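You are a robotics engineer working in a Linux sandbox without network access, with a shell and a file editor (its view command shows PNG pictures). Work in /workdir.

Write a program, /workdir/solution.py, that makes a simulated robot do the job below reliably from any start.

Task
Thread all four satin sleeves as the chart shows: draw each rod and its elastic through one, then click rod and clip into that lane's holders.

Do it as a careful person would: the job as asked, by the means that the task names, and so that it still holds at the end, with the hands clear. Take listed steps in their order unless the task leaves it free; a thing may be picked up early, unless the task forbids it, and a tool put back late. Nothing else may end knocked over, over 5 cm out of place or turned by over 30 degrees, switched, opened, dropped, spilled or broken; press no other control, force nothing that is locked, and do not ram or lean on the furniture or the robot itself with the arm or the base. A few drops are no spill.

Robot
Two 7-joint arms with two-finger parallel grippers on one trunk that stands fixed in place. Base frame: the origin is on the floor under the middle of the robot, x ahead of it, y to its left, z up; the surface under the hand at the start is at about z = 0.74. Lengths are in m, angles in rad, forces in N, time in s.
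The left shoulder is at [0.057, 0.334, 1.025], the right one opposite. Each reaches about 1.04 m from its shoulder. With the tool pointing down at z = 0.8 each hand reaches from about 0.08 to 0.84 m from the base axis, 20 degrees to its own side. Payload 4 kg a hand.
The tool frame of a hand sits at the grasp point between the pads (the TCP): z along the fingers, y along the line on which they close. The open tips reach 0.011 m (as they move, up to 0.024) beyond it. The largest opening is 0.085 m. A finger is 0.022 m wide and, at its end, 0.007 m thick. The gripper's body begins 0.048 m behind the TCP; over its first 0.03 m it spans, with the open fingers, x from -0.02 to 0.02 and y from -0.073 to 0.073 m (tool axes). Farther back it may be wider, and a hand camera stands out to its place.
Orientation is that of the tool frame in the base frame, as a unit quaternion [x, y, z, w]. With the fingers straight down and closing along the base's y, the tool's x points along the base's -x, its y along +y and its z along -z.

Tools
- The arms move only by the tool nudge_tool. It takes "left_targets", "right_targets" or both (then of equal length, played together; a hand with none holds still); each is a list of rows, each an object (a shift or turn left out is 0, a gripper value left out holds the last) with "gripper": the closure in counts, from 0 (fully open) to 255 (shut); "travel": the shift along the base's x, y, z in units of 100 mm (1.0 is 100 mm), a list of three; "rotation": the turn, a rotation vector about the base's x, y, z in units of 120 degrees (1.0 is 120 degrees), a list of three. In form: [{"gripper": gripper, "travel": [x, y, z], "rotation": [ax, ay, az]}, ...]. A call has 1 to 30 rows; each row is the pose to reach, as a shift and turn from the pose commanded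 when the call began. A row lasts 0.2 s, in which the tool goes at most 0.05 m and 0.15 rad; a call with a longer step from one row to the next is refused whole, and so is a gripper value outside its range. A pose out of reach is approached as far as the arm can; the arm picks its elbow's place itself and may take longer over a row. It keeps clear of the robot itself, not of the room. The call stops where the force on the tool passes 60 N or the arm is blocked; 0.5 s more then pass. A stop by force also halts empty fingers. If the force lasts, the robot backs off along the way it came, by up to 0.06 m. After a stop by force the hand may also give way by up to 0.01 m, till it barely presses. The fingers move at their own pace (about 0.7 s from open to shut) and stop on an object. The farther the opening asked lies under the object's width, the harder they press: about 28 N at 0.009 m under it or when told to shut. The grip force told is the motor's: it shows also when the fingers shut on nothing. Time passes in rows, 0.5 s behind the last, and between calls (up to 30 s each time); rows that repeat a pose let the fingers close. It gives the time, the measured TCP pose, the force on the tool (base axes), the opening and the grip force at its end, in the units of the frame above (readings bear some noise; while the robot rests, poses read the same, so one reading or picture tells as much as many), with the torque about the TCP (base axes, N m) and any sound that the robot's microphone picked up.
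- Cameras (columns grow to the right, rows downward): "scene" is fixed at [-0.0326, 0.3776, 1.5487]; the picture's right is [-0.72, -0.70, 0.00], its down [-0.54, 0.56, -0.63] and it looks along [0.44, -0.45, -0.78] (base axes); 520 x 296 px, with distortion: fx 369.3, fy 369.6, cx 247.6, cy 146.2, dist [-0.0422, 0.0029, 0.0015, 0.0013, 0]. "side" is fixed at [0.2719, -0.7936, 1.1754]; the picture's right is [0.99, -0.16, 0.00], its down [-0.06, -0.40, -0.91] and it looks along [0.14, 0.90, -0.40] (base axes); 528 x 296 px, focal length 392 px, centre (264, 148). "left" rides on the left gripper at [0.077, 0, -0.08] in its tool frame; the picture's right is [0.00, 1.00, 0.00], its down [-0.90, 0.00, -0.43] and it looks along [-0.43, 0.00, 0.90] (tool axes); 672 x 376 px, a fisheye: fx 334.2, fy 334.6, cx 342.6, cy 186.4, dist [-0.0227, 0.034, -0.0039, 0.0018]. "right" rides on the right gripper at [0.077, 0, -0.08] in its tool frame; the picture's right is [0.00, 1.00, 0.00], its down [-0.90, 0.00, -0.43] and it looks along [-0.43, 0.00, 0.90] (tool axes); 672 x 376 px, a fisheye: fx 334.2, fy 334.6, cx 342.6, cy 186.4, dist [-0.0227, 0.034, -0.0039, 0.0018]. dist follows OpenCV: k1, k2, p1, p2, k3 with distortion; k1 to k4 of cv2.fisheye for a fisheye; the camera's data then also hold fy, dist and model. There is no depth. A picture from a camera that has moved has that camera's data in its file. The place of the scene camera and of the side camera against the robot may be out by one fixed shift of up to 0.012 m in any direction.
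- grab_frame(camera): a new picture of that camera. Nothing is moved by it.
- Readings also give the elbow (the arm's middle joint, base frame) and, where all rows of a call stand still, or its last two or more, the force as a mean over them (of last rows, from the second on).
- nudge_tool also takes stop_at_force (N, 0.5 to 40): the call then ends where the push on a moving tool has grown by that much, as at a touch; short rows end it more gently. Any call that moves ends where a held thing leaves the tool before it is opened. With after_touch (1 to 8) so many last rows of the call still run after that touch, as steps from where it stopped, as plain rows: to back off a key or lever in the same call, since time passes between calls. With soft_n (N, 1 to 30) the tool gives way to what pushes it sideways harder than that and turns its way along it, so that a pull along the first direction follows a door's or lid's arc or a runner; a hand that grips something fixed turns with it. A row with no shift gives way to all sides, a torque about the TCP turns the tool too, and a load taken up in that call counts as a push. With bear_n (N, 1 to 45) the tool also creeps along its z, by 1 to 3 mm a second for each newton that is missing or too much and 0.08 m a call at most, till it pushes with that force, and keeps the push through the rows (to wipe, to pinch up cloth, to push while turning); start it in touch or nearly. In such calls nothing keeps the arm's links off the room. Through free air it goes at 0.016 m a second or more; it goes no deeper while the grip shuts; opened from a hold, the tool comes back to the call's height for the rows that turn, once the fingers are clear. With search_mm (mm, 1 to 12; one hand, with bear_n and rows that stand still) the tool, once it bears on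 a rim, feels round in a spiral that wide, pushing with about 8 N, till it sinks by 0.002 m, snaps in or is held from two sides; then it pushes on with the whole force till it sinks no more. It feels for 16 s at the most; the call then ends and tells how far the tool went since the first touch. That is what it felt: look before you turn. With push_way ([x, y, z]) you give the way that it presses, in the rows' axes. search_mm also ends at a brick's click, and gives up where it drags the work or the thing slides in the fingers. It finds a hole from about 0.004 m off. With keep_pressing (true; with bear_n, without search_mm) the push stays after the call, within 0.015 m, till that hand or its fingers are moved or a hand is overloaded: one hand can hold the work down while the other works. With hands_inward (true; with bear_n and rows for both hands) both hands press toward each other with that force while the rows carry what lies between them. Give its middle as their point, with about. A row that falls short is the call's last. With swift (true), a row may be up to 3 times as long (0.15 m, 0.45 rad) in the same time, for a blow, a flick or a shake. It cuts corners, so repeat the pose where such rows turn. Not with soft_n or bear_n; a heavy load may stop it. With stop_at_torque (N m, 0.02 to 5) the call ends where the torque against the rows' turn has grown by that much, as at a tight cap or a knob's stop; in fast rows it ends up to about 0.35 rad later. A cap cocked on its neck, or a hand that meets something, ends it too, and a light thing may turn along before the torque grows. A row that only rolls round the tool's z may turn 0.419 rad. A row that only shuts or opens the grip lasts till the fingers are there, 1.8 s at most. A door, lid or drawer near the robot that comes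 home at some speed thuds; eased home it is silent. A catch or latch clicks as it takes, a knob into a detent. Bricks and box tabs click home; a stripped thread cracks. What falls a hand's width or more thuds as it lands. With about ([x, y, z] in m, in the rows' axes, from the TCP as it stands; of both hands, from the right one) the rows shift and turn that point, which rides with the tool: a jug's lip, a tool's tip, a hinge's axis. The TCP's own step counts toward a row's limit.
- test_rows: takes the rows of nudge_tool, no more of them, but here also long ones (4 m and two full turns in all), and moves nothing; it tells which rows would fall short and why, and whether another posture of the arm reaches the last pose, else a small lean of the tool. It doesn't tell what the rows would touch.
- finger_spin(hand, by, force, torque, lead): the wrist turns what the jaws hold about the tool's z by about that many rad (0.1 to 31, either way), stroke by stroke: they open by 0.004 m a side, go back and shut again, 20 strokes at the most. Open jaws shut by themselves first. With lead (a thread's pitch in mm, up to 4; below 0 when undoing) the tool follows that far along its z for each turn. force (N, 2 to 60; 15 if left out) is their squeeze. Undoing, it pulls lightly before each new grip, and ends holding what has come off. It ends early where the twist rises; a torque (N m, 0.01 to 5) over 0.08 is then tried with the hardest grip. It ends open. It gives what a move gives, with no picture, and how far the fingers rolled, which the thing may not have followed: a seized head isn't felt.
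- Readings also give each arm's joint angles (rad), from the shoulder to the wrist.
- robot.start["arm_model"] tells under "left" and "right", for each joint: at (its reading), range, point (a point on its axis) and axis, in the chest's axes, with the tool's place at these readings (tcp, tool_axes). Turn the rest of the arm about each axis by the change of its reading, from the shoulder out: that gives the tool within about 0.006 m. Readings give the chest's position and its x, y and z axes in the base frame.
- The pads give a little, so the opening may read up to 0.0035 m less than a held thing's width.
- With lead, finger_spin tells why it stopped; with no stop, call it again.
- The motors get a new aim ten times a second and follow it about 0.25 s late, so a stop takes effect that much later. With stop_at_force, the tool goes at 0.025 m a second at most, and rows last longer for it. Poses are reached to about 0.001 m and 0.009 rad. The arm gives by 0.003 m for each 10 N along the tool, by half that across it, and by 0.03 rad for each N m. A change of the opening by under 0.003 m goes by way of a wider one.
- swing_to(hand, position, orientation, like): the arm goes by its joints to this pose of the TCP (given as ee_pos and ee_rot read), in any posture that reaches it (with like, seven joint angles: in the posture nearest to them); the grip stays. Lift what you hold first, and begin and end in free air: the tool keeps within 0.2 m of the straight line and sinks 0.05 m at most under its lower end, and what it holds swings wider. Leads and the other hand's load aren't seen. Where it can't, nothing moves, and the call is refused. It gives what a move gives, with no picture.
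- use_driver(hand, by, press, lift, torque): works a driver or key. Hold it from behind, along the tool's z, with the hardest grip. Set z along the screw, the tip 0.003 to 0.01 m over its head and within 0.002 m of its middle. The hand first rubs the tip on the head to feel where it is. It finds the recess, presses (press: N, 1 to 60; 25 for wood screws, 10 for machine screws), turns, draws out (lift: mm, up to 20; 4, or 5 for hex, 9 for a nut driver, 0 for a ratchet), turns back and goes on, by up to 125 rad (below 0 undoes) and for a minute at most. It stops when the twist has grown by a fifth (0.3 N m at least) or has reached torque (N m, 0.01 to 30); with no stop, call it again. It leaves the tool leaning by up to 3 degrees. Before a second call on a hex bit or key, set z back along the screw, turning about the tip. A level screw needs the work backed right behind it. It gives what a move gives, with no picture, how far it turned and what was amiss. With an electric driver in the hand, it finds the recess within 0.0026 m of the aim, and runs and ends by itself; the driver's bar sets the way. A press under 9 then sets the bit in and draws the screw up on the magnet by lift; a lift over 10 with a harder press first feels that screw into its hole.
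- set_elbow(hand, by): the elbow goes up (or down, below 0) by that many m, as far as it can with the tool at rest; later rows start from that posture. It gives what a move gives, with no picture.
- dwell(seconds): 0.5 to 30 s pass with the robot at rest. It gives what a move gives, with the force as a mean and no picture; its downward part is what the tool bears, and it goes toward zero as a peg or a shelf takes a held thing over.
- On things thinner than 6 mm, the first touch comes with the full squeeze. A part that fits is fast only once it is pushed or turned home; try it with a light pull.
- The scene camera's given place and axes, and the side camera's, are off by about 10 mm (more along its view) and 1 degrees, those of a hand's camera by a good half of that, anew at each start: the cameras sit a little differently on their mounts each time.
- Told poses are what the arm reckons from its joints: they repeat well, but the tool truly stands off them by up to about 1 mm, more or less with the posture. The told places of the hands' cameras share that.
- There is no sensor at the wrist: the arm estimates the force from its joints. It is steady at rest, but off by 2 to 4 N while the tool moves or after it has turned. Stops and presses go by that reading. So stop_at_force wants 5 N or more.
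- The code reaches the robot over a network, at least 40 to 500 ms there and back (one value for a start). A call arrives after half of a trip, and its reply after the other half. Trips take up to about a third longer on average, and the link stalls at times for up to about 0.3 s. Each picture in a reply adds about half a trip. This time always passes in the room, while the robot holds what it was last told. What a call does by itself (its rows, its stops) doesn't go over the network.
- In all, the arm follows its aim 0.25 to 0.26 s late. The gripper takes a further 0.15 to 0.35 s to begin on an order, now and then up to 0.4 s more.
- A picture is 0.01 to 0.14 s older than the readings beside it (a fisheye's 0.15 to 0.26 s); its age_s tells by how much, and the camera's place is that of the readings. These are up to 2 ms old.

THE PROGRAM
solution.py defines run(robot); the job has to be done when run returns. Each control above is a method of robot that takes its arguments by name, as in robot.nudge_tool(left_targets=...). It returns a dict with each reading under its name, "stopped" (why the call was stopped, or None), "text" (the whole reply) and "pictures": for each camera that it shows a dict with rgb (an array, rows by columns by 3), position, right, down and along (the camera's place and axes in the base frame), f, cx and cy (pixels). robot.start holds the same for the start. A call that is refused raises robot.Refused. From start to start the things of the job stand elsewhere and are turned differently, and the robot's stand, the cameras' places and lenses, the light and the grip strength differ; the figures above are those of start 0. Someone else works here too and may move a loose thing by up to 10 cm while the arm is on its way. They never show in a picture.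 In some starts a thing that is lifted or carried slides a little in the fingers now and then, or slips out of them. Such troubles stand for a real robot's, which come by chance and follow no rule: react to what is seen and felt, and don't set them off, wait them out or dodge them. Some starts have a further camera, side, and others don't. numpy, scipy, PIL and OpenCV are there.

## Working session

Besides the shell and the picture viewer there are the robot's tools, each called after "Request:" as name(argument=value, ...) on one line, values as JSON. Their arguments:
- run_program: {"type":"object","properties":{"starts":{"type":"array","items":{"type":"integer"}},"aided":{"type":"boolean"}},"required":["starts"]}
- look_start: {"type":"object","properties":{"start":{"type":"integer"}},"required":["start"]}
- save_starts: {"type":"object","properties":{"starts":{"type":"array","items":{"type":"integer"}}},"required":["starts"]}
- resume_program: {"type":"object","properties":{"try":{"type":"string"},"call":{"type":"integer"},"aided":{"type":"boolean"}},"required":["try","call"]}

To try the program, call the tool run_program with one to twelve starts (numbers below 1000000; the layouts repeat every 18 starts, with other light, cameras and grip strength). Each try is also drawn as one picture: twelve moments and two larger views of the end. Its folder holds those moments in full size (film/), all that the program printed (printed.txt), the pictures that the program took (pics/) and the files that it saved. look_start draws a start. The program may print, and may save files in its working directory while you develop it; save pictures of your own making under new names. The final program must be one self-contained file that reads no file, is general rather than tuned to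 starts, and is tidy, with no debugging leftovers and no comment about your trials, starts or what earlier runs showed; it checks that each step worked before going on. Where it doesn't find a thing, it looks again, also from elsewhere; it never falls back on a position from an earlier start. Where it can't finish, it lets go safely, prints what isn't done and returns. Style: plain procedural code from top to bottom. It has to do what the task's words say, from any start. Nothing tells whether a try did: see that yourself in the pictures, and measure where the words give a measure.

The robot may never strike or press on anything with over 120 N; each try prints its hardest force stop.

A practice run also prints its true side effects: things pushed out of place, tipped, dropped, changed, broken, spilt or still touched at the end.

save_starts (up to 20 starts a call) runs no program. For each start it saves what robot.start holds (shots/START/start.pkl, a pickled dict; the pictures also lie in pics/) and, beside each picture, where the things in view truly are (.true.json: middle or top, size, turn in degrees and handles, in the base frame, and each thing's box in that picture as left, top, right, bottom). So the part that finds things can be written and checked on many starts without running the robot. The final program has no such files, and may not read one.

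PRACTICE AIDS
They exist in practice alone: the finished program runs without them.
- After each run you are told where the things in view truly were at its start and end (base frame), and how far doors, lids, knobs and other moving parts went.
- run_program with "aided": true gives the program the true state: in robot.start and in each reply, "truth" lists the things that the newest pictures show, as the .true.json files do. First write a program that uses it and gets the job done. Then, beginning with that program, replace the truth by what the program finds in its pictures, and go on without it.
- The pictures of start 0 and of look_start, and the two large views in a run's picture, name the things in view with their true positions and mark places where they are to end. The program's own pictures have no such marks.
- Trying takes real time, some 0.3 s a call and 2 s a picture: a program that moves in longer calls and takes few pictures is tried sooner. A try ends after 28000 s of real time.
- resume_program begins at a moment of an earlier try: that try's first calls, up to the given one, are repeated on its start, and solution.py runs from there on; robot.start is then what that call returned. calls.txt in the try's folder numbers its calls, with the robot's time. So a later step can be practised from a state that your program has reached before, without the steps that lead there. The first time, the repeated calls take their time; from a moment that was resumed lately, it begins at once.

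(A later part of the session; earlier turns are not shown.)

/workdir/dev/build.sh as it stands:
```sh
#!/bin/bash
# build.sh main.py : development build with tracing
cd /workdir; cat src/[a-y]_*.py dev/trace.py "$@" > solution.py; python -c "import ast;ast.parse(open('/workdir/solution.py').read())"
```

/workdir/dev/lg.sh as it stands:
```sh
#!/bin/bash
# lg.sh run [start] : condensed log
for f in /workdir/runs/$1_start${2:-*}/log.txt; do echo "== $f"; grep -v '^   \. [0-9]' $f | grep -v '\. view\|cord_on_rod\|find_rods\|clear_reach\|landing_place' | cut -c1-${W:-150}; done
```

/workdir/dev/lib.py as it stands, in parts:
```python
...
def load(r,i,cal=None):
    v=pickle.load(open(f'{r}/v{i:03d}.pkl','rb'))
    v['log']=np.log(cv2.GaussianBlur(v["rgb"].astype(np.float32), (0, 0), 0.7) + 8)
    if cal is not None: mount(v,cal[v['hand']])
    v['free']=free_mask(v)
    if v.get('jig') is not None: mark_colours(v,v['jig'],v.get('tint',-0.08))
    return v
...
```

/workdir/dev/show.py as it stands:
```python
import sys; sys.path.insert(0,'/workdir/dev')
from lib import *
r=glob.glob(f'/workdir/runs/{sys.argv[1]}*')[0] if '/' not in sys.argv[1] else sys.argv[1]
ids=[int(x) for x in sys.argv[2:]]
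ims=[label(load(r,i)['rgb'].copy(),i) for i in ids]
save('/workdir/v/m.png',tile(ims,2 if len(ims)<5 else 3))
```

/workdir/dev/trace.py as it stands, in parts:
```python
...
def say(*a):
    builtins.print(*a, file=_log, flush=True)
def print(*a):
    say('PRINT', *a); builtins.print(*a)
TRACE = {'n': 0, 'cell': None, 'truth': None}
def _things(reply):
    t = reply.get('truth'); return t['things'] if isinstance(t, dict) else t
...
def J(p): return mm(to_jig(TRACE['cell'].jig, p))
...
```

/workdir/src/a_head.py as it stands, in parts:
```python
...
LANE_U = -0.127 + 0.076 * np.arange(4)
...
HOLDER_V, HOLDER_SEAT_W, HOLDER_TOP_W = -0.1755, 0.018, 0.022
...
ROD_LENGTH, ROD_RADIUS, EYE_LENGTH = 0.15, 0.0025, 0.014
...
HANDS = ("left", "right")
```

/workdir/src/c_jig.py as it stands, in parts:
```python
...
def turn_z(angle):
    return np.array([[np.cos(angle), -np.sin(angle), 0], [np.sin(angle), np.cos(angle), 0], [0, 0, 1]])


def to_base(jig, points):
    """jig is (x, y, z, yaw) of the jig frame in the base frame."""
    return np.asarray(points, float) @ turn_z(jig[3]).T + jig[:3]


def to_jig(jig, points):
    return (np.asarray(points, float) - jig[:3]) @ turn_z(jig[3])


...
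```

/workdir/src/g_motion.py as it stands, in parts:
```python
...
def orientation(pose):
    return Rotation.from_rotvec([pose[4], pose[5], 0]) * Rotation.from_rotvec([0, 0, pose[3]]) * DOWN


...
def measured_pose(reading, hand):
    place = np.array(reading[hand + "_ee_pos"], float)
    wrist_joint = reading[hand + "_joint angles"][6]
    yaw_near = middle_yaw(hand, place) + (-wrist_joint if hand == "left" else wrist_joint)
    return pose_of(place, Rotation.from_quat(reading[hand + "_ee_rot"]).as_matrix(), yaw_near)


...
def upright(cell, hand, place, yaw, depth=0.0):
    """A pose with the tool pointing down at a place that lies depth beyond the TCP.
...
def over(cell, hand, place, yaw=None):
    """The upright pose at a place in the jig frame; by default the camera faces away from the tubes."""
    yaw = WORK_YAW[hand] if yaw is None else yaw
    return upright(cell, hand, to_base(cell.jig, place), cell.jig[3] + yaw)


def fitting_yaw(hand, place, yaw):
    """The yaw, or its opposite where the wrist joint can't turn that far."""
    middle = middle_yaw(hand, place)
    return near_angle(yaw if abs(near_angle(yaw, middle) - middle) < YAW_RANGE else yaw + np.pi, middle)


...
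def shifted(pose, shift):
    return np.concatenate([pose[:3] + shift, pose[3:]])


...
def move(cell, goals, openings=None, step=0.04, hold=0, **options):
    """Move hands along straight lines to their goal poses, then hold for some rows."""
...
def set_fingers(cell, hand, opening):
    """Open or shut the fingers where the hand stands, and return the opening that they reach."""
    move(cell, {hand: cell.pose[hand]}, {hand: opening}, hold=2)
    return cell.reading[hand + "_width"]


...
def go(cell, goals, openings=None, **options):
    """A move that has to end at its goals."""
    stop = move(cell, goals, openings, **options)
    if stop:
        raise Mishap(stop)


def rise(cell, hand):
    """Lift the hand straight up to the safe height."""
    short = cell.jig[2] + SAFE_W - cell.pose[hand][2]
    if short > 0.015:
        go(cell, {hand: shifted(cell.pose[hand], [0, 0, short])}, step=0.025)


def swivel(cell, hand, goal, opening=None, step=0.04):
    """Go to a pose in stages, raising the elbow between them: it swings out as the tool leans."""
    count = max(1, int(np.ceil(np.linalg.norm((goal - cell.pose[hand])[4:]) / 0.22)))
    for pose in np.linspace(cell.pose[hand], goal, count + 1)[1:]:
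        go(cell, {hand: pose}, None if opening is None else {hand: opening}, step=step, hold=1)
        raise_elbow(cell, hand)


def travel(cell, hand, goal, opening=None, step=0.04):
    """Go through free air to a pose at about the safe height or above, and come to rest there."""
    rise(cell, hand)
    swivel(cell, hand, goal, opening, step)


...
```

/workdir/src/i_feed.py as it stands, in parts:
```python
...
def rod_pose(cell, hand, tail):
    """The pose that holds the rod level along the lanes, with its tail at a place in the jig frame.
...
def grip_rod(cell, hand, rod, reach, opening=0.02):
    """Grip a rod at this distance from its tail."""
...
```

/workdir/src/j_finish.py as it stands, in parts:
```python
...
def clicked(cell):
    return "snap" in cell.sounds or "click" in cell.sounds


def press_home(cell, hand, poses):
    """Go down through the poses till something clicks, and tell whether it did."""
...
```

Request:
run_program(starts=[0,2,3], aided=true)

```text
start 0: the program ran to its end; ended at 256 s after 163 calls; force stops 0; side effects: none; picture: runs/022_start0/film.png
truly, at the start (base frame, m): elastic cord middle [0.305, 0.106, 0.755]; stop clip middle [0.298, 0.175, 0.771], turned -90.0 degrees; jig rod middle [0.292, -0.011, 0.766], turned -90.0 degrees; elastic cord middle [0.361, 0.16, 0.753]; stop clip middle [0.412, 0.257, 0.759], turned -169.0 degrees; jig rod middle [0.368, -0.011, 0.766], turned -90.0 degrees; elastic cord middle [0.361, 0.141, 0.757]; stop clip middle [0.295, 0.238, 0.765], turned -129.0 degrees; jig rod middle [0.444, -0.009, 0.767], turned -90.0 degrees; elastic cord middle [0.581, 0.102, 0.754]; stop clip middle [0.605, 0.121, 0.766], turned -1.0 degrees; jig rod middle [0.52,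 -0.011, 0.766], turned -90.0 degrees; threading jig middle [0.419, -0.146, 0.773], turned -90.0 degrees; threading chart middle [0.647, -0.13, 0.886], turned -90.0 degrees
truly, at the end (base frame, m): elastic cord middle [0.305, 0.106, 0.755]; stop clip middle [0.298, 0.175, 0.771], turned -90.0 degrees; jig rod middle [0.292, -0.011, 0.766], turned -90.0 degrees; elastic cord middle [0.361, 0.161, 0.753]; stop clip middle [0.412, 0.257, 0.759], turned -169.0 degrees; jig rod middle [0.368, -0.011, 0.766], turned -90.0 degrees; elastic cord middle [0.361, 0.142, 0.758]; stop clip middle [0.295, 0.238, 0.765], turned -128.0 degrees; jig rod middle [0.444, -0.009, 0.766], turned -90.0 degrees; elastic cord middle [0.524, -0.145, 0.774]; stop clip middle [0.558, -0.055, 0.778], turned -90.0 degrees; jig rod middle [0.52, -0.31, 0.77], turned -91.0 degrees; threading jig middle [0.419, -0.146, 0.773], turned -90.0 degrees; threading chart middle [0.647, -0.13, 0.886], turned -90.0 degrees
white lane: the fingers didn't close on the rod alone
white lane: the rod's nose isn't to be seen
white lane: the rod's nose isn't to be seen
white lane: the rod's nose isn't to be seen
white lane: the rod's nose isn't to be seen
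white lane: the rod's nose isn't to be seen
white lane: the rod's nose isn't to be seen
white lane: the rod's nose isn't to be seen
not done: white lane

start 2: the program ran to its end; ended at 260 s after 202 calls; force stops 0; side effects: none; picture: runs/022_start2/film.png
truly, at the start (base frame, m): elastic cord middle [0.26, 0.028, 0.755]; stop clip middle [0.3, 0.092, 0.771], turned 179.0 degrees; jig rod middle [0.244, -0.104, 0.766], turned -89.0 degrees; elastic cord middle [0.321, 0.073, 0.753]; stop clip middle [0.268, 0.169, 0.759], turned 4.0 degrees; jig rod middle [0.32, -0.103, 0.766], turned -89.0 degrees; elastic cord middle [0.453, 0.072, 0.753]; stop clip middle [0.541, 0.145, 0.759], turned 144.0 degrees; jig rod middle [0.396, -0.102, 0.766], turned -89.0 degrees; elastic cord middle [0.464, 0.049, 0.755]; stop clip middle [0.441, 0.164, 0.759], turned -119.0 degrees; jig rod middle [0.472, -0.101, 0.766], turned -89.0 degrees; threading chart middle [0.597, -0.23, 0.886], turned -90.0 degrees; threading jig middle [0.374, -0.238, 0.773], turned -89.0 degrees
truly, at the end (base frame, m): elastic cord middle [0.26, 0.028, 0.755]; stop clip middle [0.3, 0.092, 0.771], turned 179.0 degrees; jig rod middle [0.244, -0.104, 0.766], turned -89.0 degrees; elastic cord middle [0.321, 0.073, 0.753]; stop clip middle [0.268, 0.169, 0.759], turned 4.0 degrees; jig rod middle [0.32, -0.103, 0.766], turned -89.0 degrees; elastic cord middle [0.453, 0.072, 0.753]; stop clip middle [0.541, 0.145, 0.759], turned 144.0 degrees; jig rod middle [0.396, -0.102, 0.766], turned -89.0 degrees; elastic cord middle [0.486, -0.247, 0.772]; stop clip middle [0.511, -0.145, 0.778], turned -89.0 degrees; jig rod middle [0.476, -0.399, 0.77], turned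 -89.0 degrees; threading jig middle [0.374, -0.238, 0.773], turned -89.0 degrees; threading chart middle [0.597, -0.23, 0.886], turned -90.0 degrees
white lane: the fingers didn't close on the rod alone
white lane: the rod's nose isn't to be seen
white lane: the rod's nose isn't to be seen
white lane: the rod's nose isn't to be seen
white lane: the rod's nose isn't to be seen
white lane: the rod's nose isn't to be seen
white lane: the rod's nose isn't to be seen
white lane: the rod's nose isn't to be seen
not done: white lane

start 3: the program ran to its end; ended at 260 s after 163 calls; force stops 0; side effects: none; picture: runs/022_start3/film.png
truly, at the start (base frame, m): elastic cord middle [0.321, 0.145, 0.755]; stop clip middle [0.342, 0.259, 0.765], turned -83.0 degrees; jig rod middle [0.302, 0.005, 0.766], turned -90.0 degrees; elastic cord middle [0.391, 0.122, 0.755]; stop clip middle [0.384, 0.191, 0.771], turned -90.0 degrees; jig rod middle [0.378, 0.005, 0.766], turned -90.0 degrees; elastic cord middle [0.42, 0.178, 0.758]; stop clip middle [0.411, 0.253, 0.765], turned -179.0 degrees; jig rod middle [0.454, 0.005, 0.766], turned -90.0 degrees; elastic cord middle [0.523, 0.136, 0.755]; stop clip middle [0.498, 0.215, 0.772], turned -135.0 degrees; jig rod middle [0.53, 0.005, 0.766], turned -90.0 degrees; threading chart middle [0.647, -0.13, 0.886], turned -90.0 degrees; threading jig middle [0.43, -0.13, 0.773], turned -90.0 degrees
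truly, at the end (base frame, m): elastic cord middle [0.321, 0.145, 0.755]; stop clip middle [0.342, 0.259, 0.765], turned -83.0 degrees; jig rod middle [0.302, 0.005, 0.766], turned -90.0 degrees; elastic cord middle [0.389, 0.12, 0.755]; stop clip middle [0.384, 0.191, 0.771], turned -90.0 degrees; jig rod middle [0.378, 0.005, 0.766], turned -90.0 degrees; elastic cord middle [0.421, 0.179, 0.758]; stop clip middle [0.411, 0.253, 0.765], turned -180.0 degrees; jig rod middle [0.454, 0.005, 0.766], turned -90.0 degrees; elastic cord middle [0.542, -0.13, 0.771]; stop clip middle [0.568, -0.039, 0.778], turned -91.0 degrees; jig rod middle [0.53, -0.292, 0.77], turned -91.0 degrees; threading jig middle [0.43, -0.13, 0.773], turned -90.0 degrees; threading chart middle [0.649, -0.13, 0.886], turned -89.0 degrees
white lane: the fingers didn't close on the rod alone
white lane: the rod's nose isn't to be seen
white lane: the rod's nose isn't to be seen
white lane: the rod's nose isn't to be seen
white lane: the rod's nose isn't to be seen
white lane: the rod's nose isn't to be seen
white lane: the rod's nose isn't to be seen
white lane: the rod's nose isn't to be seen
not done: white lane
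```

```bash
cd /workdir; dev/lg.sh 022 0 | grep -v fit_jig | cut -c1-130| head -150
```

```text
== /workdir/runs/022_start0/log.txt
> feed_rod 3 4
  = inspect_rod [rod [100.9, 211.5, 13.8]>[100.1, 61.5, 14.0] 0.68 0.73 err [-0.9, 2.6, -0.1] yaw -0.3, []]
> grip_rod 0.045
> land_clip 0.09 0.32
> push_rod_in 3
> take_clip 3
  = fit_clip clip [66.1, 288.0, 47.3] yaw -166 tilt 108 sc 0.79 -0.07 err [-0.6, -0.2, -0.8] true -165.0 108
> push_clip_over
  = fit_clip clip [127.4, 300.2, 1.8] yaw 8 tilt 1 sc 0.70 0.85 err [-1.4, 0.4, 2.1] true 9.0 0
  = refit_clip clip [128.0, 301.0, 1.1] yaw 9 tilt 1 sc 0.68 0.71 err [-0.2, 1.1, 2.1] true 9.0 0
  = refit_clip clip [126.6, 301.7, 42.3] yaw 8 tilt 3 sc 0.82 0.45 err [-1.4, 0.4, 0.4] true 7.0 0
> take_nose 3
  = find_nose rod [103.4, 82.0, 30.0]>[100.4, -68.0, 30.0] 1.43 0.00 err [1.1, 1.9, 0.0] yaw -1.2
> grip_rod 0.136
> draw_through 3
> press_clip 3
  = refit_clip clip [136.4, 65.7, 18.3] yaw -90 tilt 2 sc 0.51 0.75 err [-0.7, 1.2, -0.2] true -90.0 3
W laid [101.8, -164.9, 18.9] -91.0 25
W pressed False [101.8, -164.9, 17.9] -91.0 44
W free [101.8, -164.9, 17.9] -91.0 45
> grip_rod 0.11
PRINT white lane: the fingers didn't close on the rod alone
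> recover
> take_nose 3
  = find_nose None
PRINT white lane: the rod's nose isn't to be seen
> recover
> take_nose 3
  = find_nose None
PRINT white lane: the rod's nose isn't to be seen
> recover
> take_nose 3
  = find_nose None
PRINT white lane: the rod's nose isn't to be seen
> recover
> take_nose 3
  = find_nose None
PRINT white lane: the rod's nose isn't to be seen
> recover
> take_nose 3
  = find_nose None
PRINT white lane: the rod's nose isn't to be seen
> recover
> take_nose 3
  = find_nose None
PRINT white lane: the rod's nose isn't to be seen
> recover
> take_nose 3
  = find_nose None
PRINT white lane: the rod's nose isn't to be seen
> recover
PRINT not done: white lane
```

```bash
cd /workdir; cat > dev/t_tmp.py <<'E'
import sys; sys.path.insert(0,'/workdir/dev')
from lib import *
for r in ('runs/019_start0','runs/020_start0','runs/022_start0','runs/022_start2','runs/022_start3'):
    out=[]
    for f in sorted(glob.glob(r+'/v0*.pkl'))[14:32]:
        v=pickle.load(open(f,'rb'))
        T=[t for t in v['truth'] if t['name']=='jig rod' and abs(to_jig(v['jig'],t['centre'])[0]-0.101)<0.01]
        out+=['%d:v%d t%d'%(v['id'],to_jig(v['jig'],t['centre'])[1]*1000,t['tilt']) for t in T]
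    print(r,' '.join(out))
E
python dev/t_tmp.py; grep -h "^W\|turn_clip\|push_clip\|clip \[" runs/022_start[23]/log.txt | cut -c1-120; sed -n '/W laid/,/W pressed/p' runs/022_start0/log.txt | cut -c1-150; cat runs/022_start*/log.txt | grep -o " e [0-9.]*" | sort | tail -1; grep -c leant runs/022_start*/log.txt
```

```text
runs/019_start0 14:v133 t0 15:v4 t37 16:v4 t37 17:v4 t38 18:v4 t38 19:v4 t38 20:v4 t38 21:v4 t38 22:v4 t38 23:v5 t38 24:v-177 t44
runs/020_start0 14:v133 t0 15:v2 t25 16:v2 t25 17:v2 t25 18:v2 t25 19:v2 t25 20:v2 t24 21:v2 t24 22:v2 t24 23:v3 t24 24:v-176 t24
runs/022_start0 14:v133 t0 15:v4 t23 16:v4 t23 17:v4 t23 18:v4 t23 19:v4 t23 20:v4 t23 21:v4 t23 22:v4 t23 23:v5 t23 24:v-176 t22 25:v-164 t25 26:v-164 t25 27:v-164 t45 28:v-164 t45 29:v-164 t45 30:v-164 t45 31:v-164 t45
runs/022_start2 14:v134 t0 15:v6 t3 16:v6 t3 17:v6 t3 18:v6 t3 19:v6 t3 20:v6 t3 21:v6 t3 22:v6 t1 23:v6 t1 24:v6 t1 25:v6 t0 26:v6 t0 27:v6 t0 28:v7 t0 29:v-176 t1 30:v-177 t1 31:v-177 t1
runs/022_start3 14:v133 t0 15:v6 t22 16:v6 t22 17:v6 t22 18:v6 t22 19:v6 t22 20:v6 t22 21:v6 t22 22:v6 t22 23:v7 t22 24:v-176 t22 25:v-163 t45 26:v-163 t45 27:v-163 t45 28:v-163 t45 29:v-163 t45 30:v-163 t45 31:v-163 t45
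  = fit_clip clip [72.5, 235.7, 0.7] yaw -71 tilt 132 sc 0.71 0.38 err [-0.1, 2.2, -2.3] true -70.0 131
  = fit_clip clip [71.6, 234.1, 3.9] yaw -70 tilt 130 sc 0.63 0.47 err [-1.0, 0.4, 1.7] true -70.0 131
> turn_clip_over
  = refit_clip clip [72.2, 234.2, 2.7] yaw -70 tilt 131 sc 0.50 0.42 err [-0.8, 0.3, 0.4] true -70.0 131
  = fit_clip clip [62.1, 229.6, 1.9] yaw -89 tilt 6 sc 0.65 0.84 err [-1.0, 1.2, 0.8] true -90.0 5
  = refit_clip clip [62.3, 229.7, 1.2] yaw -89 tilt 6 sc 0.66 0.72 err [-0.9, 1.2, 0.1] true -90.0 5
  = refit_clip clip [63.2, 231.1, 41.8] yaw -92 tilt 3 sc 0.79 0.48 err [0.2, 2.8, -3.6] true -89.0 5
  = refit_clip clip [138.1, 65.9, 17.1] yaw -87 tilt 3 sc 0.59 0.68 err [-1.0, 3.1, -3.4] true -86.0 3
  = refit_clip clip [138.7, 65.3, 18.2] yaw -89 tilt 0 sc 0.59 0.72 err [-0.6, 2.5, -3.2] true -89.0 2
  = refit_clip clip [138.6, 64.7, 18.2] yaw -89 tilt 0 sc 0.59 0.71 err [-0.5, 2.2, -3.2] true -89.0 2
W laid [101.6, -163.3, 17.9] -89.0 0
W pressed False [101.6, -163.3, 17.9] -89.0 1
W free [101.6, -163.3, 17.9] -89.0 0
  = fit_clip clip [1.6, 232.1, 29.1] yaw -111 tilt 99 sc 0.72 0.21 err [-0.1, 2.0, -0.4] true -111.0 98
> push_clip_over
  = fit_clip clip [27.8, 223.1, 3.6] yaw -95 tilt 7 sc 0.66 0.92 err [0.2, 1.6, 0.9] true -95.0 8
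  = refit_clip clip [27.8, 223.6, 3.5] yaw -96 tilt 7 sc 0.70 0.79 err [0.3, 2.2, 0.6] true -95.0 8
  = refit_clip clip [27.6, 223.3, 44.4] yaw -95 tilt 6 sc 0.81 0.59 err [0.3, 1.9, 0.7] true -94.0 7
  = refit_clip clip [139.1, 65.8, 18.1] yaw -89 tilt 1 sc 0.56 0.75 err [0.1, 2.0, -0.1] true -90.0 2
W laid [101.5, -163.4, 17.8] -91.0 45
W pressed False [102.5, -163.4, 17.8] -91.0 46
W free [101.5, -163.4, 17.8] -91.0 45
W laid [101.8, -164.9, 18.9] -91.0 25
   . 166.9 r [130.7, -214.4, 110.0] [-90.0, 0.0, -7.0] F [1.3, 1.1, 0.6] w 0.0853 e -0.24  
   . 168.2 r [160.7, -205.3, 110.4] [-90.0, 0.0, -14.0] F [0.9, -0.4, 0.4] w 0.0853 e -0.23  
   . view 25 right
   . 170.2 r [100.9, -205.4, 110.5] [-90.0, 0.0, -7.0] F [0.2, 0.2, 0.6] w 0.0853 e -0.23  
   . 171.5 r [40.5, -204.8, 110.3] [-90.0, 0.0, 0.0] F [0.2, 0.8, -0.1] w 0.0853 e -0.23  
   . view 26 right
   . 175.3 r [100.8, -175.4, 92.8] [-180.0, 0.0, 0.0] F [-0.9, 1.4, 1.0] w 0.0424 e -0.15  
   . 177.1 r [100.7, -175.6, 47.9] [-180.0, 0.0, 0.0] F [-0.4, 2.2, 2.7] w 0.0424 e -0.15  
   . 178.7 r [101.2, -175.3, 43.6] [-180.0, 0.0, 0.0] F [-0.1, -0.9, 1.0] w 0.0424 e -0.15  
   . 180.0 r [101.4, -175.3, 43.4] [-180.0, 0.0, 0.0] F [0.7, -0.1, 1.6] w 0.0424 e -0.15  
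   . 181.2 r [101.6, -175.1, 43.0] [-180.0, 0.0, 0.0] F [1.6, -0.3, 5.5] w 0.0424 e -0.15  
   . 182.4 r [101.6, -175.0, 42.9] [-180.0, 0.0, 0.0] F [0.7, -0.1, 5.5] w 0.0424 e -0.15  
   . 183.6 r [101.5, -174.9, 42.8] [-180.0, 0.0, 0.0] F [0.9, -0.1, 8.0] w 0.0424 e -0.15  
W pressed False [101.8, -164.9, 17.9] -91.0 44
 e 0.62
runs/022_start0/log.txt:0
runs/022_start2/log.txt:0
runs/022_start3/log.txt:0
```

```bash
cd /workdir; cat > dev/stub.py <<'E'
"""stub.py run_dir... : prints a resume_cell(robot) with the calibration of these runs (chosen by the start's time)"""
import sys,pickle,glob
import numpy as np
out={}
for a in sys.argv[1:]:
    r,call=a.split(':')
    t=float([l for l in open(r+'/calls.txt') if l.split()[0]==call][0].split()[1])
    V=[pickle.load(open(f,'rb')) for f in sorted(glob.glob(r+'/v*.pkl'))]
    V=[v for v in V if v['time']<=t+0.01]
    tint={v['hand']:v['tint'] for v in V[10:]}; tint.setdefault('right',tint['left'])
    out[t]=(V[-1]['jig'].tolist(),{h:e.tolist() for h,e in V[-1]['errors'].items()},tint)
print('''
STUBS = %r
def resume_cell(robot):
    jig, errors, tint = STUBS[min(STUBS, key=lambda t: abs(t - robot.start['time_s']))]
    cell = SimpleNamespace(robot=robot, reading=robot.start, jig=np.array(jig), jig_lost=False, sounds="", failed_grips=[], stage='loose',
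                           pose={hand: measured_pose(robot.start, hand) for hand in HANDS},
                           errors={h: np.array(e) for h, e in errors.items()}, tint=tint, grip={hand: None for hand in HANDS})
    TRACE['cell'] = cell
    return cell
''' % out)
E
for s in 0 2; do grep -A1 "W pressed" runs/022_start$s/log.txt | tail -1 | cut -c1-60; done; grep -h "^1[0-9][0-9] 18[3-7]" runs/022_start0/calls.txt; grep -h "^1[0-9][0-9] \(19\|20\)" runs/022_start2/calls.txt | tr '\n' ';'
```

```text
   . 185.3 r [100.6, -174.9, 110.4] [-180.0, 0.0, 0.0] F [0.
   . 202.4 r [100.4, -175.2, 111.0] [-179.0, 0.0, 0.0] F [0.
108 183.6 s nudge_tool
109 183.8 s grab_frame
110 185.3 s nudge_tool
111 185.6 s grab_frame
138 190.1 s nudge_tool;139 191.3 s nudge_tool;140 191.3 s grab_frame;141 194.5 s nudge_tool;142 196.0 s nudge_tool;143 197.4 s nudge_tool;144 198.3 s nudge_tool;145 199.3 s nudge_tool;146 200.2 s nudge_tool;147 201.2 s nudge_tool;148 201.2 s grab_frame;149 202.4 s nudge_tool;150 202.4 s grab_frame;151 205.6 s nudge_tool;152 206.6 s nudge_tool;153 206.6 s grab_frame;154 209.2 s nudge_tool;
```

```bash
cd /workdir; python dev/stub.py runs/022_start0:110 runs/022_start2:149 > dev/x_stub.py; cat > dev/x_press.py <<'E'

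def run(robot):
    cell = resume_cell(robot); lane = 3
    u, tail_v = LANE_U[lane], HOLDER_V + ROD_LENGTH / 2
    def state(tag):
        T = [t for t in _things(cell.robot.grab_frame(camera='right')) if t['name'] == 'jig rod']
        t = min(T, key=lambda t: np.linalg.norm(to_jig(cell.jig, t['centre'])[:2] - [u, HOLDER_V])); say('W', tag, J(t['centre']), t['yaw'], t['tilt'])
        return to_jig(cell.jig, t['centre'])
    c = state('free')
    for off in (0.009, 0.006, 0.004, 0.002, 0, -0.002):
        way = turn_z(cell.jig[3]) @ [0, -1, 0]
        rod = SimpleNamespace(tail=to_base(cell.jig, c) - way * 0.075, nose=to_base(cell.jig, c) + way * 0.075, way=way)
        grip_rod(cell, 'right', rod, 0.13)
        go(cell, {"right": rod_pose(cell, "right", (u, tail_v + off, HOLDER_SEAT_W + 0.001))}, step=0.004)
        say('W inhand', cell.sounds)
        cell.grip['right'] = None
        set_fingers(cell, 'right', 0.02); rise(cell, 'right')
        place = to_base(cell.jig, (u, HOLDER_V, HOLDER_SEAT_W + ROD_RADIUS))
        pose = upright(cell, 'right', place, fitting_yaw('right', place, cell.jig[3] - np.pi), 0.0224)
        travel(cell, 'right', shifted(pose, [0, 0, 0.05]), 0.042)
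        go(cell, {'right': shifted(pose, [0, 0, 0.005])}, step=0.01)
        for d in (0, 0.002, 0.004, 0.005):
            move(cell, {'right': shifted(pose, [0, 0, -d])}, step=0.002, hold=1, stop_at_force=15)
            if clicked(cell): break
        done = clicked(cell)
        rise(cell, 'right'); c = state('pressed %s' % done)
        if done:
            rod = SimpleNamespace(tail=to_base(cell.jig, c) - way * 0.075, nose=to_base(cell.jig, c) + way * 0.075, way=way)
            grip_rod(cell, 'right', rod, 0.115)
            for k in range(7):
                move(cell, {'right': shifted(cell.pose['right'], [0, 0, 0.001])}, hold=2)
            state('pull')
            break
def rod_is_there(*a): return True
def look(cell, hand): return None
E
dev/build.sh dev/x_stub.py dev/x_press.py
```

```text
(no output)
```

Request:
resume_program(try="022_start0", call=110, aided=true)

```text
start 0: the program ran to its end; ended at 341 s after 91 calls; force stops 0; side effects: none; picture: runs/023_start0/film.png
truly, at the start (base frame, m): elastic cord middle [0.305, 0.106, 0.755]; stop clip middle [0.298, 0.175, 0.771], turned -90.0 degrees; jig rod middle [0.292, -0.011, 0.766], turned -90.0 degrees; elastic cord middle [0.361, 0.16, 0.753]; stop clip middle [0.412, 0.257, 0.759], turned -169.0 degrees; jig rod middle [0.368, -0.011, 0.766], turned -90.0 degrees; elastic cord middle [0.361, 0.141, 0.757]; stop clip middle [0.295, 0.238, 0.765], turned -129.0 degrees; jig rod middle [0.444, -0.009, 0.767], turned -90.0 degrees; elastic cord middle [0.581, 0.102, 0.754]; stop clip middle [0.605, 0.121, 0.766], turned -1.0 degrees; jig rod middle [0.52, -0.011, 0.766], turned -90.0 degrees; threading jig middle [0.419, -0.146, 0.773], turned -90.0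 degrees; threading chart middle [0.647, -0.13, 0.886], turned -90.0 degrees
truly, at the end (base frame, m): elastic cord middle [0.305, 0.106, 0.755]; stop clip middle [0.298, 0.175, 0.771], turned -90.0 degrees; jig rod middle [0.292, -0.011, 0.766], turned -90.0 degrees; elastic cord middle [0.361, 0.161, 0.753]; stop clip middle [0.412, 0.257, 0.759], turned -169.0 degrees; jig rod middle [0.368, -0.011, 0.766], turned -90.0 degrees; elastic cord middle [0.36, 0.142, 0.758]; stop clip middle [0.295, 0.238, 0.765], turned -129.0 degrees; jig rod middle [0.444, -0.009, 0.766], turned -90.0 degrees; elastic cord middle [0.524, -0.149, 0.774]; stop clip middle [0.558, -0.055, 0.778], turned -90.0 degrees; jig rod middle [0.519, -0.322, 0.77], turned -90.0 degrees; threading chart middle [0.647, -0.13, 0.886], turned -90.0 degrees; threading jig middle [0.419, -0.146, 0.773], turned -90.0 degrees
```

```bash
cd /workdir; d=$(ls -d runs/023*); echo $d; grep "^W\|heard" $d/log.txt | cut -c1-150; tail -12 $d/log.txt | cut -c1-150
```

```text
runs/023_start0
W free [101.8, -164.9, 17.9] -91.0 45
W inhand 
W pressed False [101.8, -166.9, 17.9] -91.0 45
W inhand 
W pressed False [101.8, -169.9, 17.9] -89.0 45
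W inhand 
W pressed False [101.8, -170.9, 17.9] -89.0 45
W inhand 
W pressed False [101.8, -173.9, 17.9] -91.0 45
W inhand 
W pressed False [101.8, -174.9, 17.9] -89.0 45
W inhand 
W pressed False [100.8, -176.9, 17.9] -90.0 45
   . 324.8 r [101.4, -232.7, 34.4] [-90.0, 0.0, 0.0] F [-1.1, -0.7, -1.3] w 0.0048 e -0.24  
W inhand 
   . 326.8 r [101.4, -232.5, 34.2] [-90.0, 0.0, 0.0] F [0.1, -1.3, -1.9] w 0.0199 e -0.24  
   . 328.4 r [101.0, -232.4, 109.7] [-90.0, 0.0, 0.0] F [0.2, -0.2, -0.6] w 0.0199 e -0.24  
   . 331.7 r [100.6, -175.5, 92.2] [-180.0, 0.0, 0.0] F [-0.5, 0.7, 0.7] w 0.042 e -0.14  
   . 333.4 r [101.5, -176.1, 47.6] [-180.0, 0.0, 0.0] F [-0.6, 1.6, 0.5] w 0.042 e -0.15  
   . 335.0 r [101.9, -175.8, 43.1] [-180.0, 0.0, 0.0] F [-0.2, -1.8, 2.9] w 0.042 e -0.14  
   . 336.3 r [102.0, -175.8, 43.0] [-180.0, 0.0, 0.0] F [-0.6, -0.1, 7.0] w 0.042 e -0.14  
   . 337.7 r [102.1, -175.6, 43.0] [-180.0, 0.0, 0.0] F [-0.2, -0.3, 7.3] w 0.0424 e -0.14  
   . 338.8 r [102.2, -175.9, 42.9] [-180.0, 0.0, 0.0] F [-1.1, 0.2, 9.5] w 0.0424 e -0.15  
   . 340.2 r [100.9, -175.5, 109.6] [-180.0, 0.0, 0.0] F [0.5, -0.3, -0.5] w 0.042 e -0.15  
W pressed False [100.8, -176.9, 17.9] -90.0 45
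```

Request:
resume_program(try="022_start2", call=149, aided=true)

```text
start 2: the program ran to its end; ended at 305 s after 70 calls; force stops 0; side effects: cord rod is still touched; picture: runs/024_start2/film.png
truly, at the start (base frame, m): elastic cord middle [0.26, 0.028, 0.755]; stop clip middle [0.3, 0.092, 0.771], turned 179.0 degrees; jig rod middle [0.244, -0.104, 0.766], turned -89.0 degrees; elastic cord middle [0.321, 0.073, 0.753]; stop clip middle [0.268, 0.169, 0.759], turned 4.0 degrees; jig rod middle [0.32, -0.103, 0.766], turned -89.0 degrees; elastic cord middle [0.453, 0.072, 0.753]; stop clip middle [0.541, 0.145, 0.759], turned 144.0 degrees; jig rod middle [0.396, -0.102, 0.766], turned -89.0 degrees; elastic cord middle [0.464, 0.049, 0.755]; stop clip middle [0.441, 0.164, 0.759], turned -119.0 degrees; jig rod middle [0.472, -0.101, 0.766], turned -89.0 degrees; threading chart middle [0.597, -0.23, 0.886], turned -90.0 degrees; threading jig middle [0.374, -0.238, 0.773], turned -89.0 degrees
truly, at the end (base frame, m): elastic cord middle [0.26, 0.028, 0.755]; stop clip middle [0.3, 0.092, 0.771], turned 179.0 degrees; jig rod middle [0.244, -0.104, 0.766], turned -89.0 degrees; elastic cord middle [0.321, 0.073, 0.753]; stop clip middle [0.268, 0.169, 0.759], turned 4.0 degrees; jig rod middle [0.32, -0.103, 0.766], turned -89.0 degrees; elastic cord middle [0.453, 0.072, 0.753]; stop clip middle [0.541, 0.145, 0.759], turned 144.0 degrees; jig rod middle [0.396, -0.102, 0.766], turned -89.0 degrees; elastic cord middle [0.486, -0.25, 0.773]; stop clip middle [0.511, -0.145, 0.778], turned -89.0 degrees; jig rod middle [0.477, -0.411, 0.777], turned -89.0 degrees; threading chart middle [0.597, -0.23, 0.886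], turned -90.0 degrees; threading jig middle [0.374, -0.238, 0.773], turned -89.0 degrees
```

```bash
cd /workdir; d=$(ls -d runs/024*); echo $d; grep "^W\|heard" $d/log.txt | cut -c1-150; tail -12 $d/log.txt | cut -c1-150
```

```text
runs/024_start2
W free [101.6, -163.3, 17.9] -89.0 0
W inhand 
W pressed False [101.5, -167.3, 17.9] -89.0 0
W inhand 
W pressed False [101.5, -169.3, 17.9] -88.0 0
W inhand 
W pressed False [101.5, -171.3, 17.9] -89.0 0
W inhand 
   . 287.8 r [101.6, -175.8, 43.0] [-179.0, 0.0, 0.0] F [-0.6, 0.2, 2.8] w 0.042 e -0.15  ['heard: snap']
W pressed True [102.4, -175.3, 18.9] -89.0 0
   . 300.7 r [102.7, -215.4, 36.8] [-89.0, 0.0, 0.0] F [-0.4, 1.8, -1.1] w 0.0048 e -0.23  ['heard: pop']
W pull [102.4, -175.3, 24.9] -89.0 0
   . 292.2 r [102.8, -215.9, 104.3] [-89.0, 0.0, 0.0] F [0.4, -1.7, 0.0] w 0.02 e -0.22  
   . 293.2 r [102.8, -214.8, 68.9] [-89.0, 0.0, 0.0] F [-0.4, -1.7, 0.0] w 0.02 e -0.23  
   . 295.5 r [102.8, -215.5, 33.9] [-89.0, 0.0, 0.0] F [0.0, 1.3, -1.8] w 0.02 e -0.23  
   . 297.2 r [101.6, -215.5, 34.2] [-89.0, 0.0, 0.0] F [-2.6, 0.1, -0.1] w 0.0048 e -0.23  
   . 298.4 r [101.7, -215.4, 34.2] [-89.0, 0.0, 0.0] F [-2.7, -0.6, -0.1] w 0.0048 e -0.23  
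   . 299.5 r [101.7, -215.4, 34.2] [-89.0, 0.0, 0.0] F [-2.3, -0.6, -2.3] w 0.0048 e -0.23  
   . 300.7 r [102.7, -215.4, 36.8] [-89.0, 0.0, 0.0] F [-0.4, 1.8, -1.1] w 0.0048 e -0.23  ['heard: pop']
   . 301.8 r [102.8, -215.5, 37.6] [-89.0, 0.0, 0.0] F [0.6, 0.1, -0.6] w 0.0048 e -0.23  
   . 303.0 r [102.5, -215.7, 38.6] [-89.0, 0.0, 0.0] F [0.6, 0.2, -0.8] w 0.0048 e -0.23  
   . 304.1 r [102.7, -215.4, 39.6] [-89.0, 0.0, 0.0] F [1.2, 0.1, -1.9] w 0.0048 e -0.23  
   . 305.3 r [102.7, -215.5, 40.5] [-89.0, 0.0, 0.0] F [-0.1, 0.9, -2.9] w 0.0048 e -0.23  
W pull [102.4, -175.3, 24.9] -89.0 0
```

```bash
cd /workdir; cat > dev/x_press.py <<'E'

def run(robot):
    cell = resume_cell(robot); lane = 3
    u, tail_v = LANE_U[lane], HOLDER_V + ROD_LENGTH / 2
    def state(tag):
        T = [t for t in _things(cell.robot.grab_frame(camera='right')) if t['name'] == 'jig rod']
        t = min(T, key=lambda t: np.linalg.norm(to_jig(cell.jig, t['centre'])[:2] - [u, HOLDER_V])); say('W', tag, J(t['centre']), t['yaw'], t['tilt'])
        return to_jig(cell.jig, t['centre']), t['tilt']
    def tool(v, w, roll):
        pose = np.array([*to_base(cell.jig, (u + 0.0005, v, w)), cell.jig[3] - np.pi / 2, 0, -roll])
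        return shifted(pose, -orientation(pose).apply([0, 0, 0.0157]))
    def views():
        for side in (0.06, -0.08):
            travel(cell, 'right', over(cell, 'right', (u + side, -0.135, 0.08)), 0.085); look(cell, 'right')
    def take(v, roll):
        travel(cell, 'right', shifted(tool(v, 0.018, roll), [0, 0, 0.04]), 0.012)
        go(cell, {'right': tool(v, 0.018, roll)}, step=0.006, stop_at_force=8); set_fingers(cell, 'right', 0)
    def press():
        place = to_base(cell.jig, (u, HOLDER_V, HOLDER_SEAT_W + ROD_RADIUS))
        pose = upright(cell, 'right', place, fitting_yaw('right', place, cell.jig[3] - np.pi), 0.0224)
        travel(cell, 'right', shifted(pose, [0, 0, 0.02]), 0.042)
        move(cell, {'right': shifted(pose, [0, 0, -0.004])}, step=0.004, hold=1, stop_at_force=10)
        done = clicked(cell); rise(cell, 'right')
        return done
    c, tilt = state('free')
    v = -0.23
    take(v + c[1] - HOLDER_V, -0.1)
    go(cell, {'right': tool(v, 0.021, -0.1)}, step=0.004); go(cell, {'right': tool(v, 0.021, 0.0)}, step=0.004)
    t2 = state('rolled .1')[1]
    a, b = (-0.17, 0.615)
    if t2 > tilt:
        say('W other way'); go(cell, {'right': tool(v, 0.018, -0.1)}, step=0.004); set_fingers(cell, 'right', 0.012)
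        a, b = b, a; take(v, a)
        start = a
    else:
        start = -0.1
    sg = np.sign(b - a)
    for d in (15, 22, 27, 32, 37, 42):
        r = start + sg * np.radians(d)
        go(cell, {'right': tool(v, 0.022, r)}, step=0.004)
        got = press_home(cell, 'right', [tool(v, 0.018 - k, r) for k in (0.001, 0.003)])
        state('inhand %d %s' % (d, got))
        if got: break
    go(cell, {'right': tool(v, 0.025, r)}, step=0.002)
    go(cell, {'right': tool(v, 0.022, start + sg * np.radians(45))}, step=0.004)
    go(cell, {'right': tool(v, 0.019, start + sg * np.radians(45))}, step=0.004); set_fingers(cell, 'right', 0.012); rise(cell, 'right')
    for k in range(4):
        state('before %d' % k); views()
        take(v, a); go(cell, {'right': tool(v, 0.024, a)}, step=0.002); swivel(cell, 'right', tool(v, 0.024, b))
        go(cell, {'right': tool(v, 0.0185, b)}, step=0.004); set_fingers(cell, 'right', 0.012); rise(cell, 'right')
        state('gaited')
        if k in (1, 3): state('pressed %s' % press())
    views()
E
dev/build.sh dev/x_stub.py dev/x_press.py
```

```text
(no output)
```

Request:
resume_program(try="022_start0", call=110, aided=true)

```text
start 0: the program ran to its end; ended at 372 s after 139 calls; force stops 0; side effects: none; picture: runs/025_start0/film.png
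truly, at the start (base frame, m): elastic cord middle [0.305, 0.106, 0.755]; stop clip middle [0.298, 0.175, 0.771], turned -90.0 degrees; jig rod middle [0.292, -0.011, 0.766], turned -90.0 degrees; elastic cord middle [0.361, 0.16, 0.753]; stop clip middle [0.412, 0.257, 0.759], turned -169.0 degrees; jig rod middle [0.368, -0.011, 0.766], turned -90.0 degrees; elastic cord middle [0.361, 0.141, 0.757]; stop clip middle [0.295, 0.238, 0.765], turned -129.0 degrees; jig rod middle [0.444, -0.009, 0.767], turned -90.0 degrees; elastic cord middle [0.581, 0.102, 0.754]; stop clip middle [0.605, 0.121, 0.766], turned -1.0 degrees; jig rod middle [0.52, -0.011, 0.766], turned -90.0 degrees; threading jig middle [0.419, -0.146, 0.773], turned -90.0 degrees; threading chart middle [0.647, -0.13, 0.886], turned -90.0 degrees
truly, at the end (base frame, m): elastic cord middle [0.305, 0.106, 0.755]; stop clip middle [0.298, 0.175, 0.771], turned -90.0 degrees; jig rod middle [0.292, -0.011, 0.766], turned -90.0 degrees; elastic cord middle [0.361, 0.161, 0.753]; stop clip middle [0.412, 0.257, 0.759], turned -169.0 degrees; jig rod middle [0.368, -0.011, 0.766], turned -90.0 degrees; elastic cord middle [0.36, 0.142, 0.757]; stop clip middle [0.295, 0.238, 0.765], turned -129.0 degrees; jig rod middle [0.444, -0.009, 0.766], turned -90.0 degrees; elastic cord middle [0.526, -0.151, 0.772]; stop clip middle [0.558, -0.055, 0.778], turned -90.0 degrees; jig rod middle [0.52, -0.322, 0.77], turned -89.0 degrees; threading chart middle [0.647, -0.13, 0.886], turned -90.0 degrees; threading jig middle [0.419, -0.146, 0.773], turned -90.0 degrees
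```

```bash
cd /workdir; d=$(ls -d runs/025*); echo $d; grep "^W\|heard\|stopped\|reach" $d/log.txt | cut -c1-170; tail -3 $d/printed.txt
```

```text
runs/025_start0
W free [101.8, -164.9, 17.9] -91.0 45
W rolled .1 [101.8, -174.9, 20.9] -90.0 41
W inhand 15 False [101.8, -174.9, 18.9] -90.0 35
W inhand 22 False [101.8, -174.9, 18.9] -90.0 28
W inhand 27 False [100.8, -174.9, 18.9] -89.0 24
W inhand 32 False [100.8, -174.9, 18.9] -90.0 19
W inhand 37 False [100.8, -174.9, 18.9] -90.0 12
W inhand 42 False [101.8, -174.9, 18.9] -89.0 7
W before 0 [101.8, -175.9, 19.9] -91.0 0
W gaited [101.8, -175.9, 17.9] -91.0 45
W before 1 [101.8, -175.9, 17.9] -91.0 45
W gaited [101.8, -177.9, 17.9] -89.0 45
   . 294.9 r [101.1, -175.4, 43.3] [-180.0, -0.0, 0.0] F [0.0, -0.7, 2.0] w 0.042 e -0.07 stopped in row 8 (right hand): the force on the tool changed by as much as was a
W pressed False [101.8, -177.9, 17.9] -89.0 45
W before 2 [101.8, -177.9, 17.9] -89.0 45
W gaited [101.8, -176.9, 17.9] -89.0 90
W before 3 [101.8, -176.9, 17.9] -89.0 90
W gaited [101.8, -176.9, 17.9] -89.0 90
   . 361.5 r [101.6, -175.3, 43.0] [-180.0, 0.0, 0.0] F [-1.4, 0.5, 1.3] w 0.042 e -0.05 stopped in row 8 (right hand): the force on the tool changed by as much as was as
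W pressed False [101.8, -176.9, 17.9] -89.0 90
```

```bash
cd /workdir; sed -n '/W rolled/,/W gaited/p' runs/025_start0/log.txt | cut -c1-110; grep -c . runs/025_start0/calls.txt; python dev/show.py 025 0 1 2 3 6 7
```

```text
W rolled .1 [101.8, -174.9, 20.9] -90.0 41
   . 197.4 r [99.2, -230.2, 37.1] [-90.0, 0.0, -9.0] F [0.3, 0.4, -2.2] w 0.0048 e -0.25  
   . 198.9 r [99.4, -230.2, 33.1] [-90.0, 0.0, -9.0] F [0.1, 0.6, 3.2] w 0.0048 e -0.25  
   . 200.2 r [99.8, -229.8, 32.1] [-90.0, 0.0, -9.0] F [0.1, -1.5, 3.8] w 0.0048 e -0.25  
W inhand 15 False [101.8, -174.9, 18.9] -90.0 35
   . 201.9 r [97.3, -230.3, 36.9] [-90.0, 0.0, -16.0] F [-1.2, 0.3, -1.1] w 0.0048 e -0.24  
   . 203.5 r [97.8, -230.1, 31.8] [-90.0, 0.0, -16.0] F [1.5, -1.4, 0.2] w 0.0048 e -0.24  
   . 204.8 r [98.0, -230.2, 31.4] [-90.0, 0.0, -16.0] F [-0.3, -0.6, 4.4] w 0.0048 e -0.25  
W inhand 22 False [101.8, -174.9, 18.9] -90.0 28
   . 206.4 r [95.6, -230.0, 36.3] [-90.0, 0.0, -21.0] F [0.1, -0.4, 0.1] w 0.0048 e -0.24  
   . 208.0 r [96.8, -230.2, 31.3] [-90.0, 0.0, -21.0] F [0.8, 0.8, -0.2] w 0.0048 e -0.24  
   . 209.3 r [96.7, -230.3, 30.9] [-90.0, 0.0, -21.0] F [0.6, 0.0, 3.4] w 0.0048 e -0.24  
W inhand 27 False [100.8, -174.9, 18.9] -89.0 24
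   . 210.9 r [94.3, -230.9, 35.2] [-90.0, 0.0, -26.0] F [1.4, -0.8, 0.1] w 0.0048 e -0.23  
   . 212.5 r [95.6, -230.5, 30.7] [-90.0, 0.0, -26.0] F [2.2, 0.2, 0.8] w 0.0048 e -0.23  
   . 213.9 r [95.6, -230.4, 30.4] [-90.0, 0.0, -26.0] F [2.0, -0.9, 5.0] w 0.0048 e -0.23  
W inhand 32 False [100.8, -174.9, 18.9] -90.0 19
   . 215.4 r [93.3, -230.2, 35.0] [-90.0, 0.0, -31.0] F [0.2, 1.8, 0.8] w 0.0048 e -0.22  
   . 217.0 r [94.0, -230.4, 31.1] [-90.0, 0.0, -31.0] F [1.7, -0.8, 2.8] w 0.0048 e -0.22  
   . 218.3 r [94.1, -230.0, 29.9] [-90.0, 0.0, -31.0] F [2.4, -2.5, 4.0] w 0.0048 e -0.23  
W inhand 37 False [100.8, -174.9, 18.9] -90.0 12
   . 220.6 r [92.9, -230.6, 34.7] [-90.0, 0.0, -36.0] F [0.5, -0.2, 0.2] w 0.0048 e -0.23  
   . 222.2 r [93.5, -230.4, 30.4] [-90.0, 0.0, -36.0] F [0.1, -1.0, 1.2] w 0.0048 e -0.23  
   . 223.5 r [93.6, -230.1, 29.1] [-90.0, 0.0, -36.0] F [1.4, -0.6, 3.5] w 0.0048 e -0.23  
W inhand 42 False [101.8, -174.9, 18.9] -89.0 7
   . 226.7 r [92.3, -230.3, 36.5] [-90.0, 0.0, -36.0] F [-0.3, -1.2, -0.8] w 0.0048 e -0.23  
   . 227.6 r [92.3, -230.1, 33.7] [-90.0, 0.0, -39.0] F [1.1, -0.6, -1.0] w 0.0048 e -0.23  
   . 228.6 r [92.4, -230.1, 30.7] [-90.0, 0.0, -39.0] F [1.0, -0.4, 1.2] w 0.0048 e -0.23  
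   . 230.3 r [91.8, -230.3, 30.2] [-90.0, 0.0, -39.0] F [0.7, 0.0, 0.2] w 0.012 e -0.23  
   . 231.9 r [91.6, -230.3, 109.4] [-90.0, 0.0, -39.0] F [0.2, -0.1, -0.3] w 0.012 e -0.22  
W before 0 [101.8, -175.9, 19.9] -91.0 0
   . 234.2 r [126.4, -182.2, 94.4] [-90.0, 0.0, -30.0] F [0.2, -0.5, -0.2] w 0.0853 e -0.18  
   . 235.6 r [160.7, -134.8, 79.6] [-90.0, 0.0, -21.0] F [-0.4, 0.1, 0.3] w 0.0853 e -0.16  
   . view 0 right
   . 237.2 r [160.8, -135.2, 109.8] [-90.0, 0.0, -21.0] F [-0.9, 0.5, 0.4] w 0.0853 e -0.16  
   . 238.5 r [91.3, -135.1, 94.8] [-90.0, 0.0, -10.0] F [-0.2, -1.7, -0.1] w 0.0853 e -0.17  
   . 239.9 r [20.7, -135.5, 79.5] [-90.0, 0.0, 0.0] F [0.0, -0.5, 0.2] w 0.0853 e -0.17  
   . view 1 right
   . 241.4 r [21.3, -135.3, 109.2] [-90.0, 0.0, 0.0] F [-1.3, -0.3, -0.3] w 0.0853 e -0.17  
   . 243.2 r [104.3, -230.8, 72.3] [-90.0, 0.0, 10.0] F [-0.9, 0.1, -0.4] w 0.0124 e -0.22  
   . 245.6 r [104.2, -230.1, 32.6] [-90.0, 0.0, 10.0] F [0.7, -1.7, 0.4] w 0.0124 e -0.22  
   . 247.3 r [104.0, -230.0, 32.7] [-90.0, 0.0, 10.0] F [0.3, -1.1, 0.0] w 0.0048 e -0.22  
   . 248.8 r [104.1, -230.1, 39.0] [-90.0, 0.0, 10.0] F [0.6, -1.3, 0.5] w 0.0048 e -0.22  
   . 250.2 r [101.1, -230.5, 38.1] [-90.0, 0.0, -2.0] F [0.7, -1.9, -0.2] w 0.0048 e -0.22  
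   . 251.5 r [98.6, -229.5, 37.8] [-90.0, 0.0, -13.0] F [1.0, -1.0, -0.5] w 0.0048 e -0.23  
   . 252.9 r [95.7, -230.2, 36.7] [-90.0, 0.0, -24.0] F [0.2, -1.6, 0.4] w 0.0048 e -0.24  
   . 254.3 r [92.4, -229.9, 35.9] [-90.0, 0.0, -35.0] F [0.6, -0.6, -0.9] w 0.0048 e -0.26  
   . 255.5 r [93.6, -230.3, 30.8] [-90.0, 0.0, -35.0] F [2.0, -1.7, 2.0] w 0.0048 e -0.26  
   . 257.2 r [92.1, -230.1, 31.0] [-90.0, 0.0, -35.0] F [0.6, -0.9, -1.1] w 0.012 e -0.26  
   . 258.8 r [92.1, -230.4, 109.9] [-90.0, 0.0, -35.0] F [1.1, -1.0, 0.1] w 0.012 e -0.24  
W gaited [101.8, -175.9, 17.9] -91.0 45
249
```

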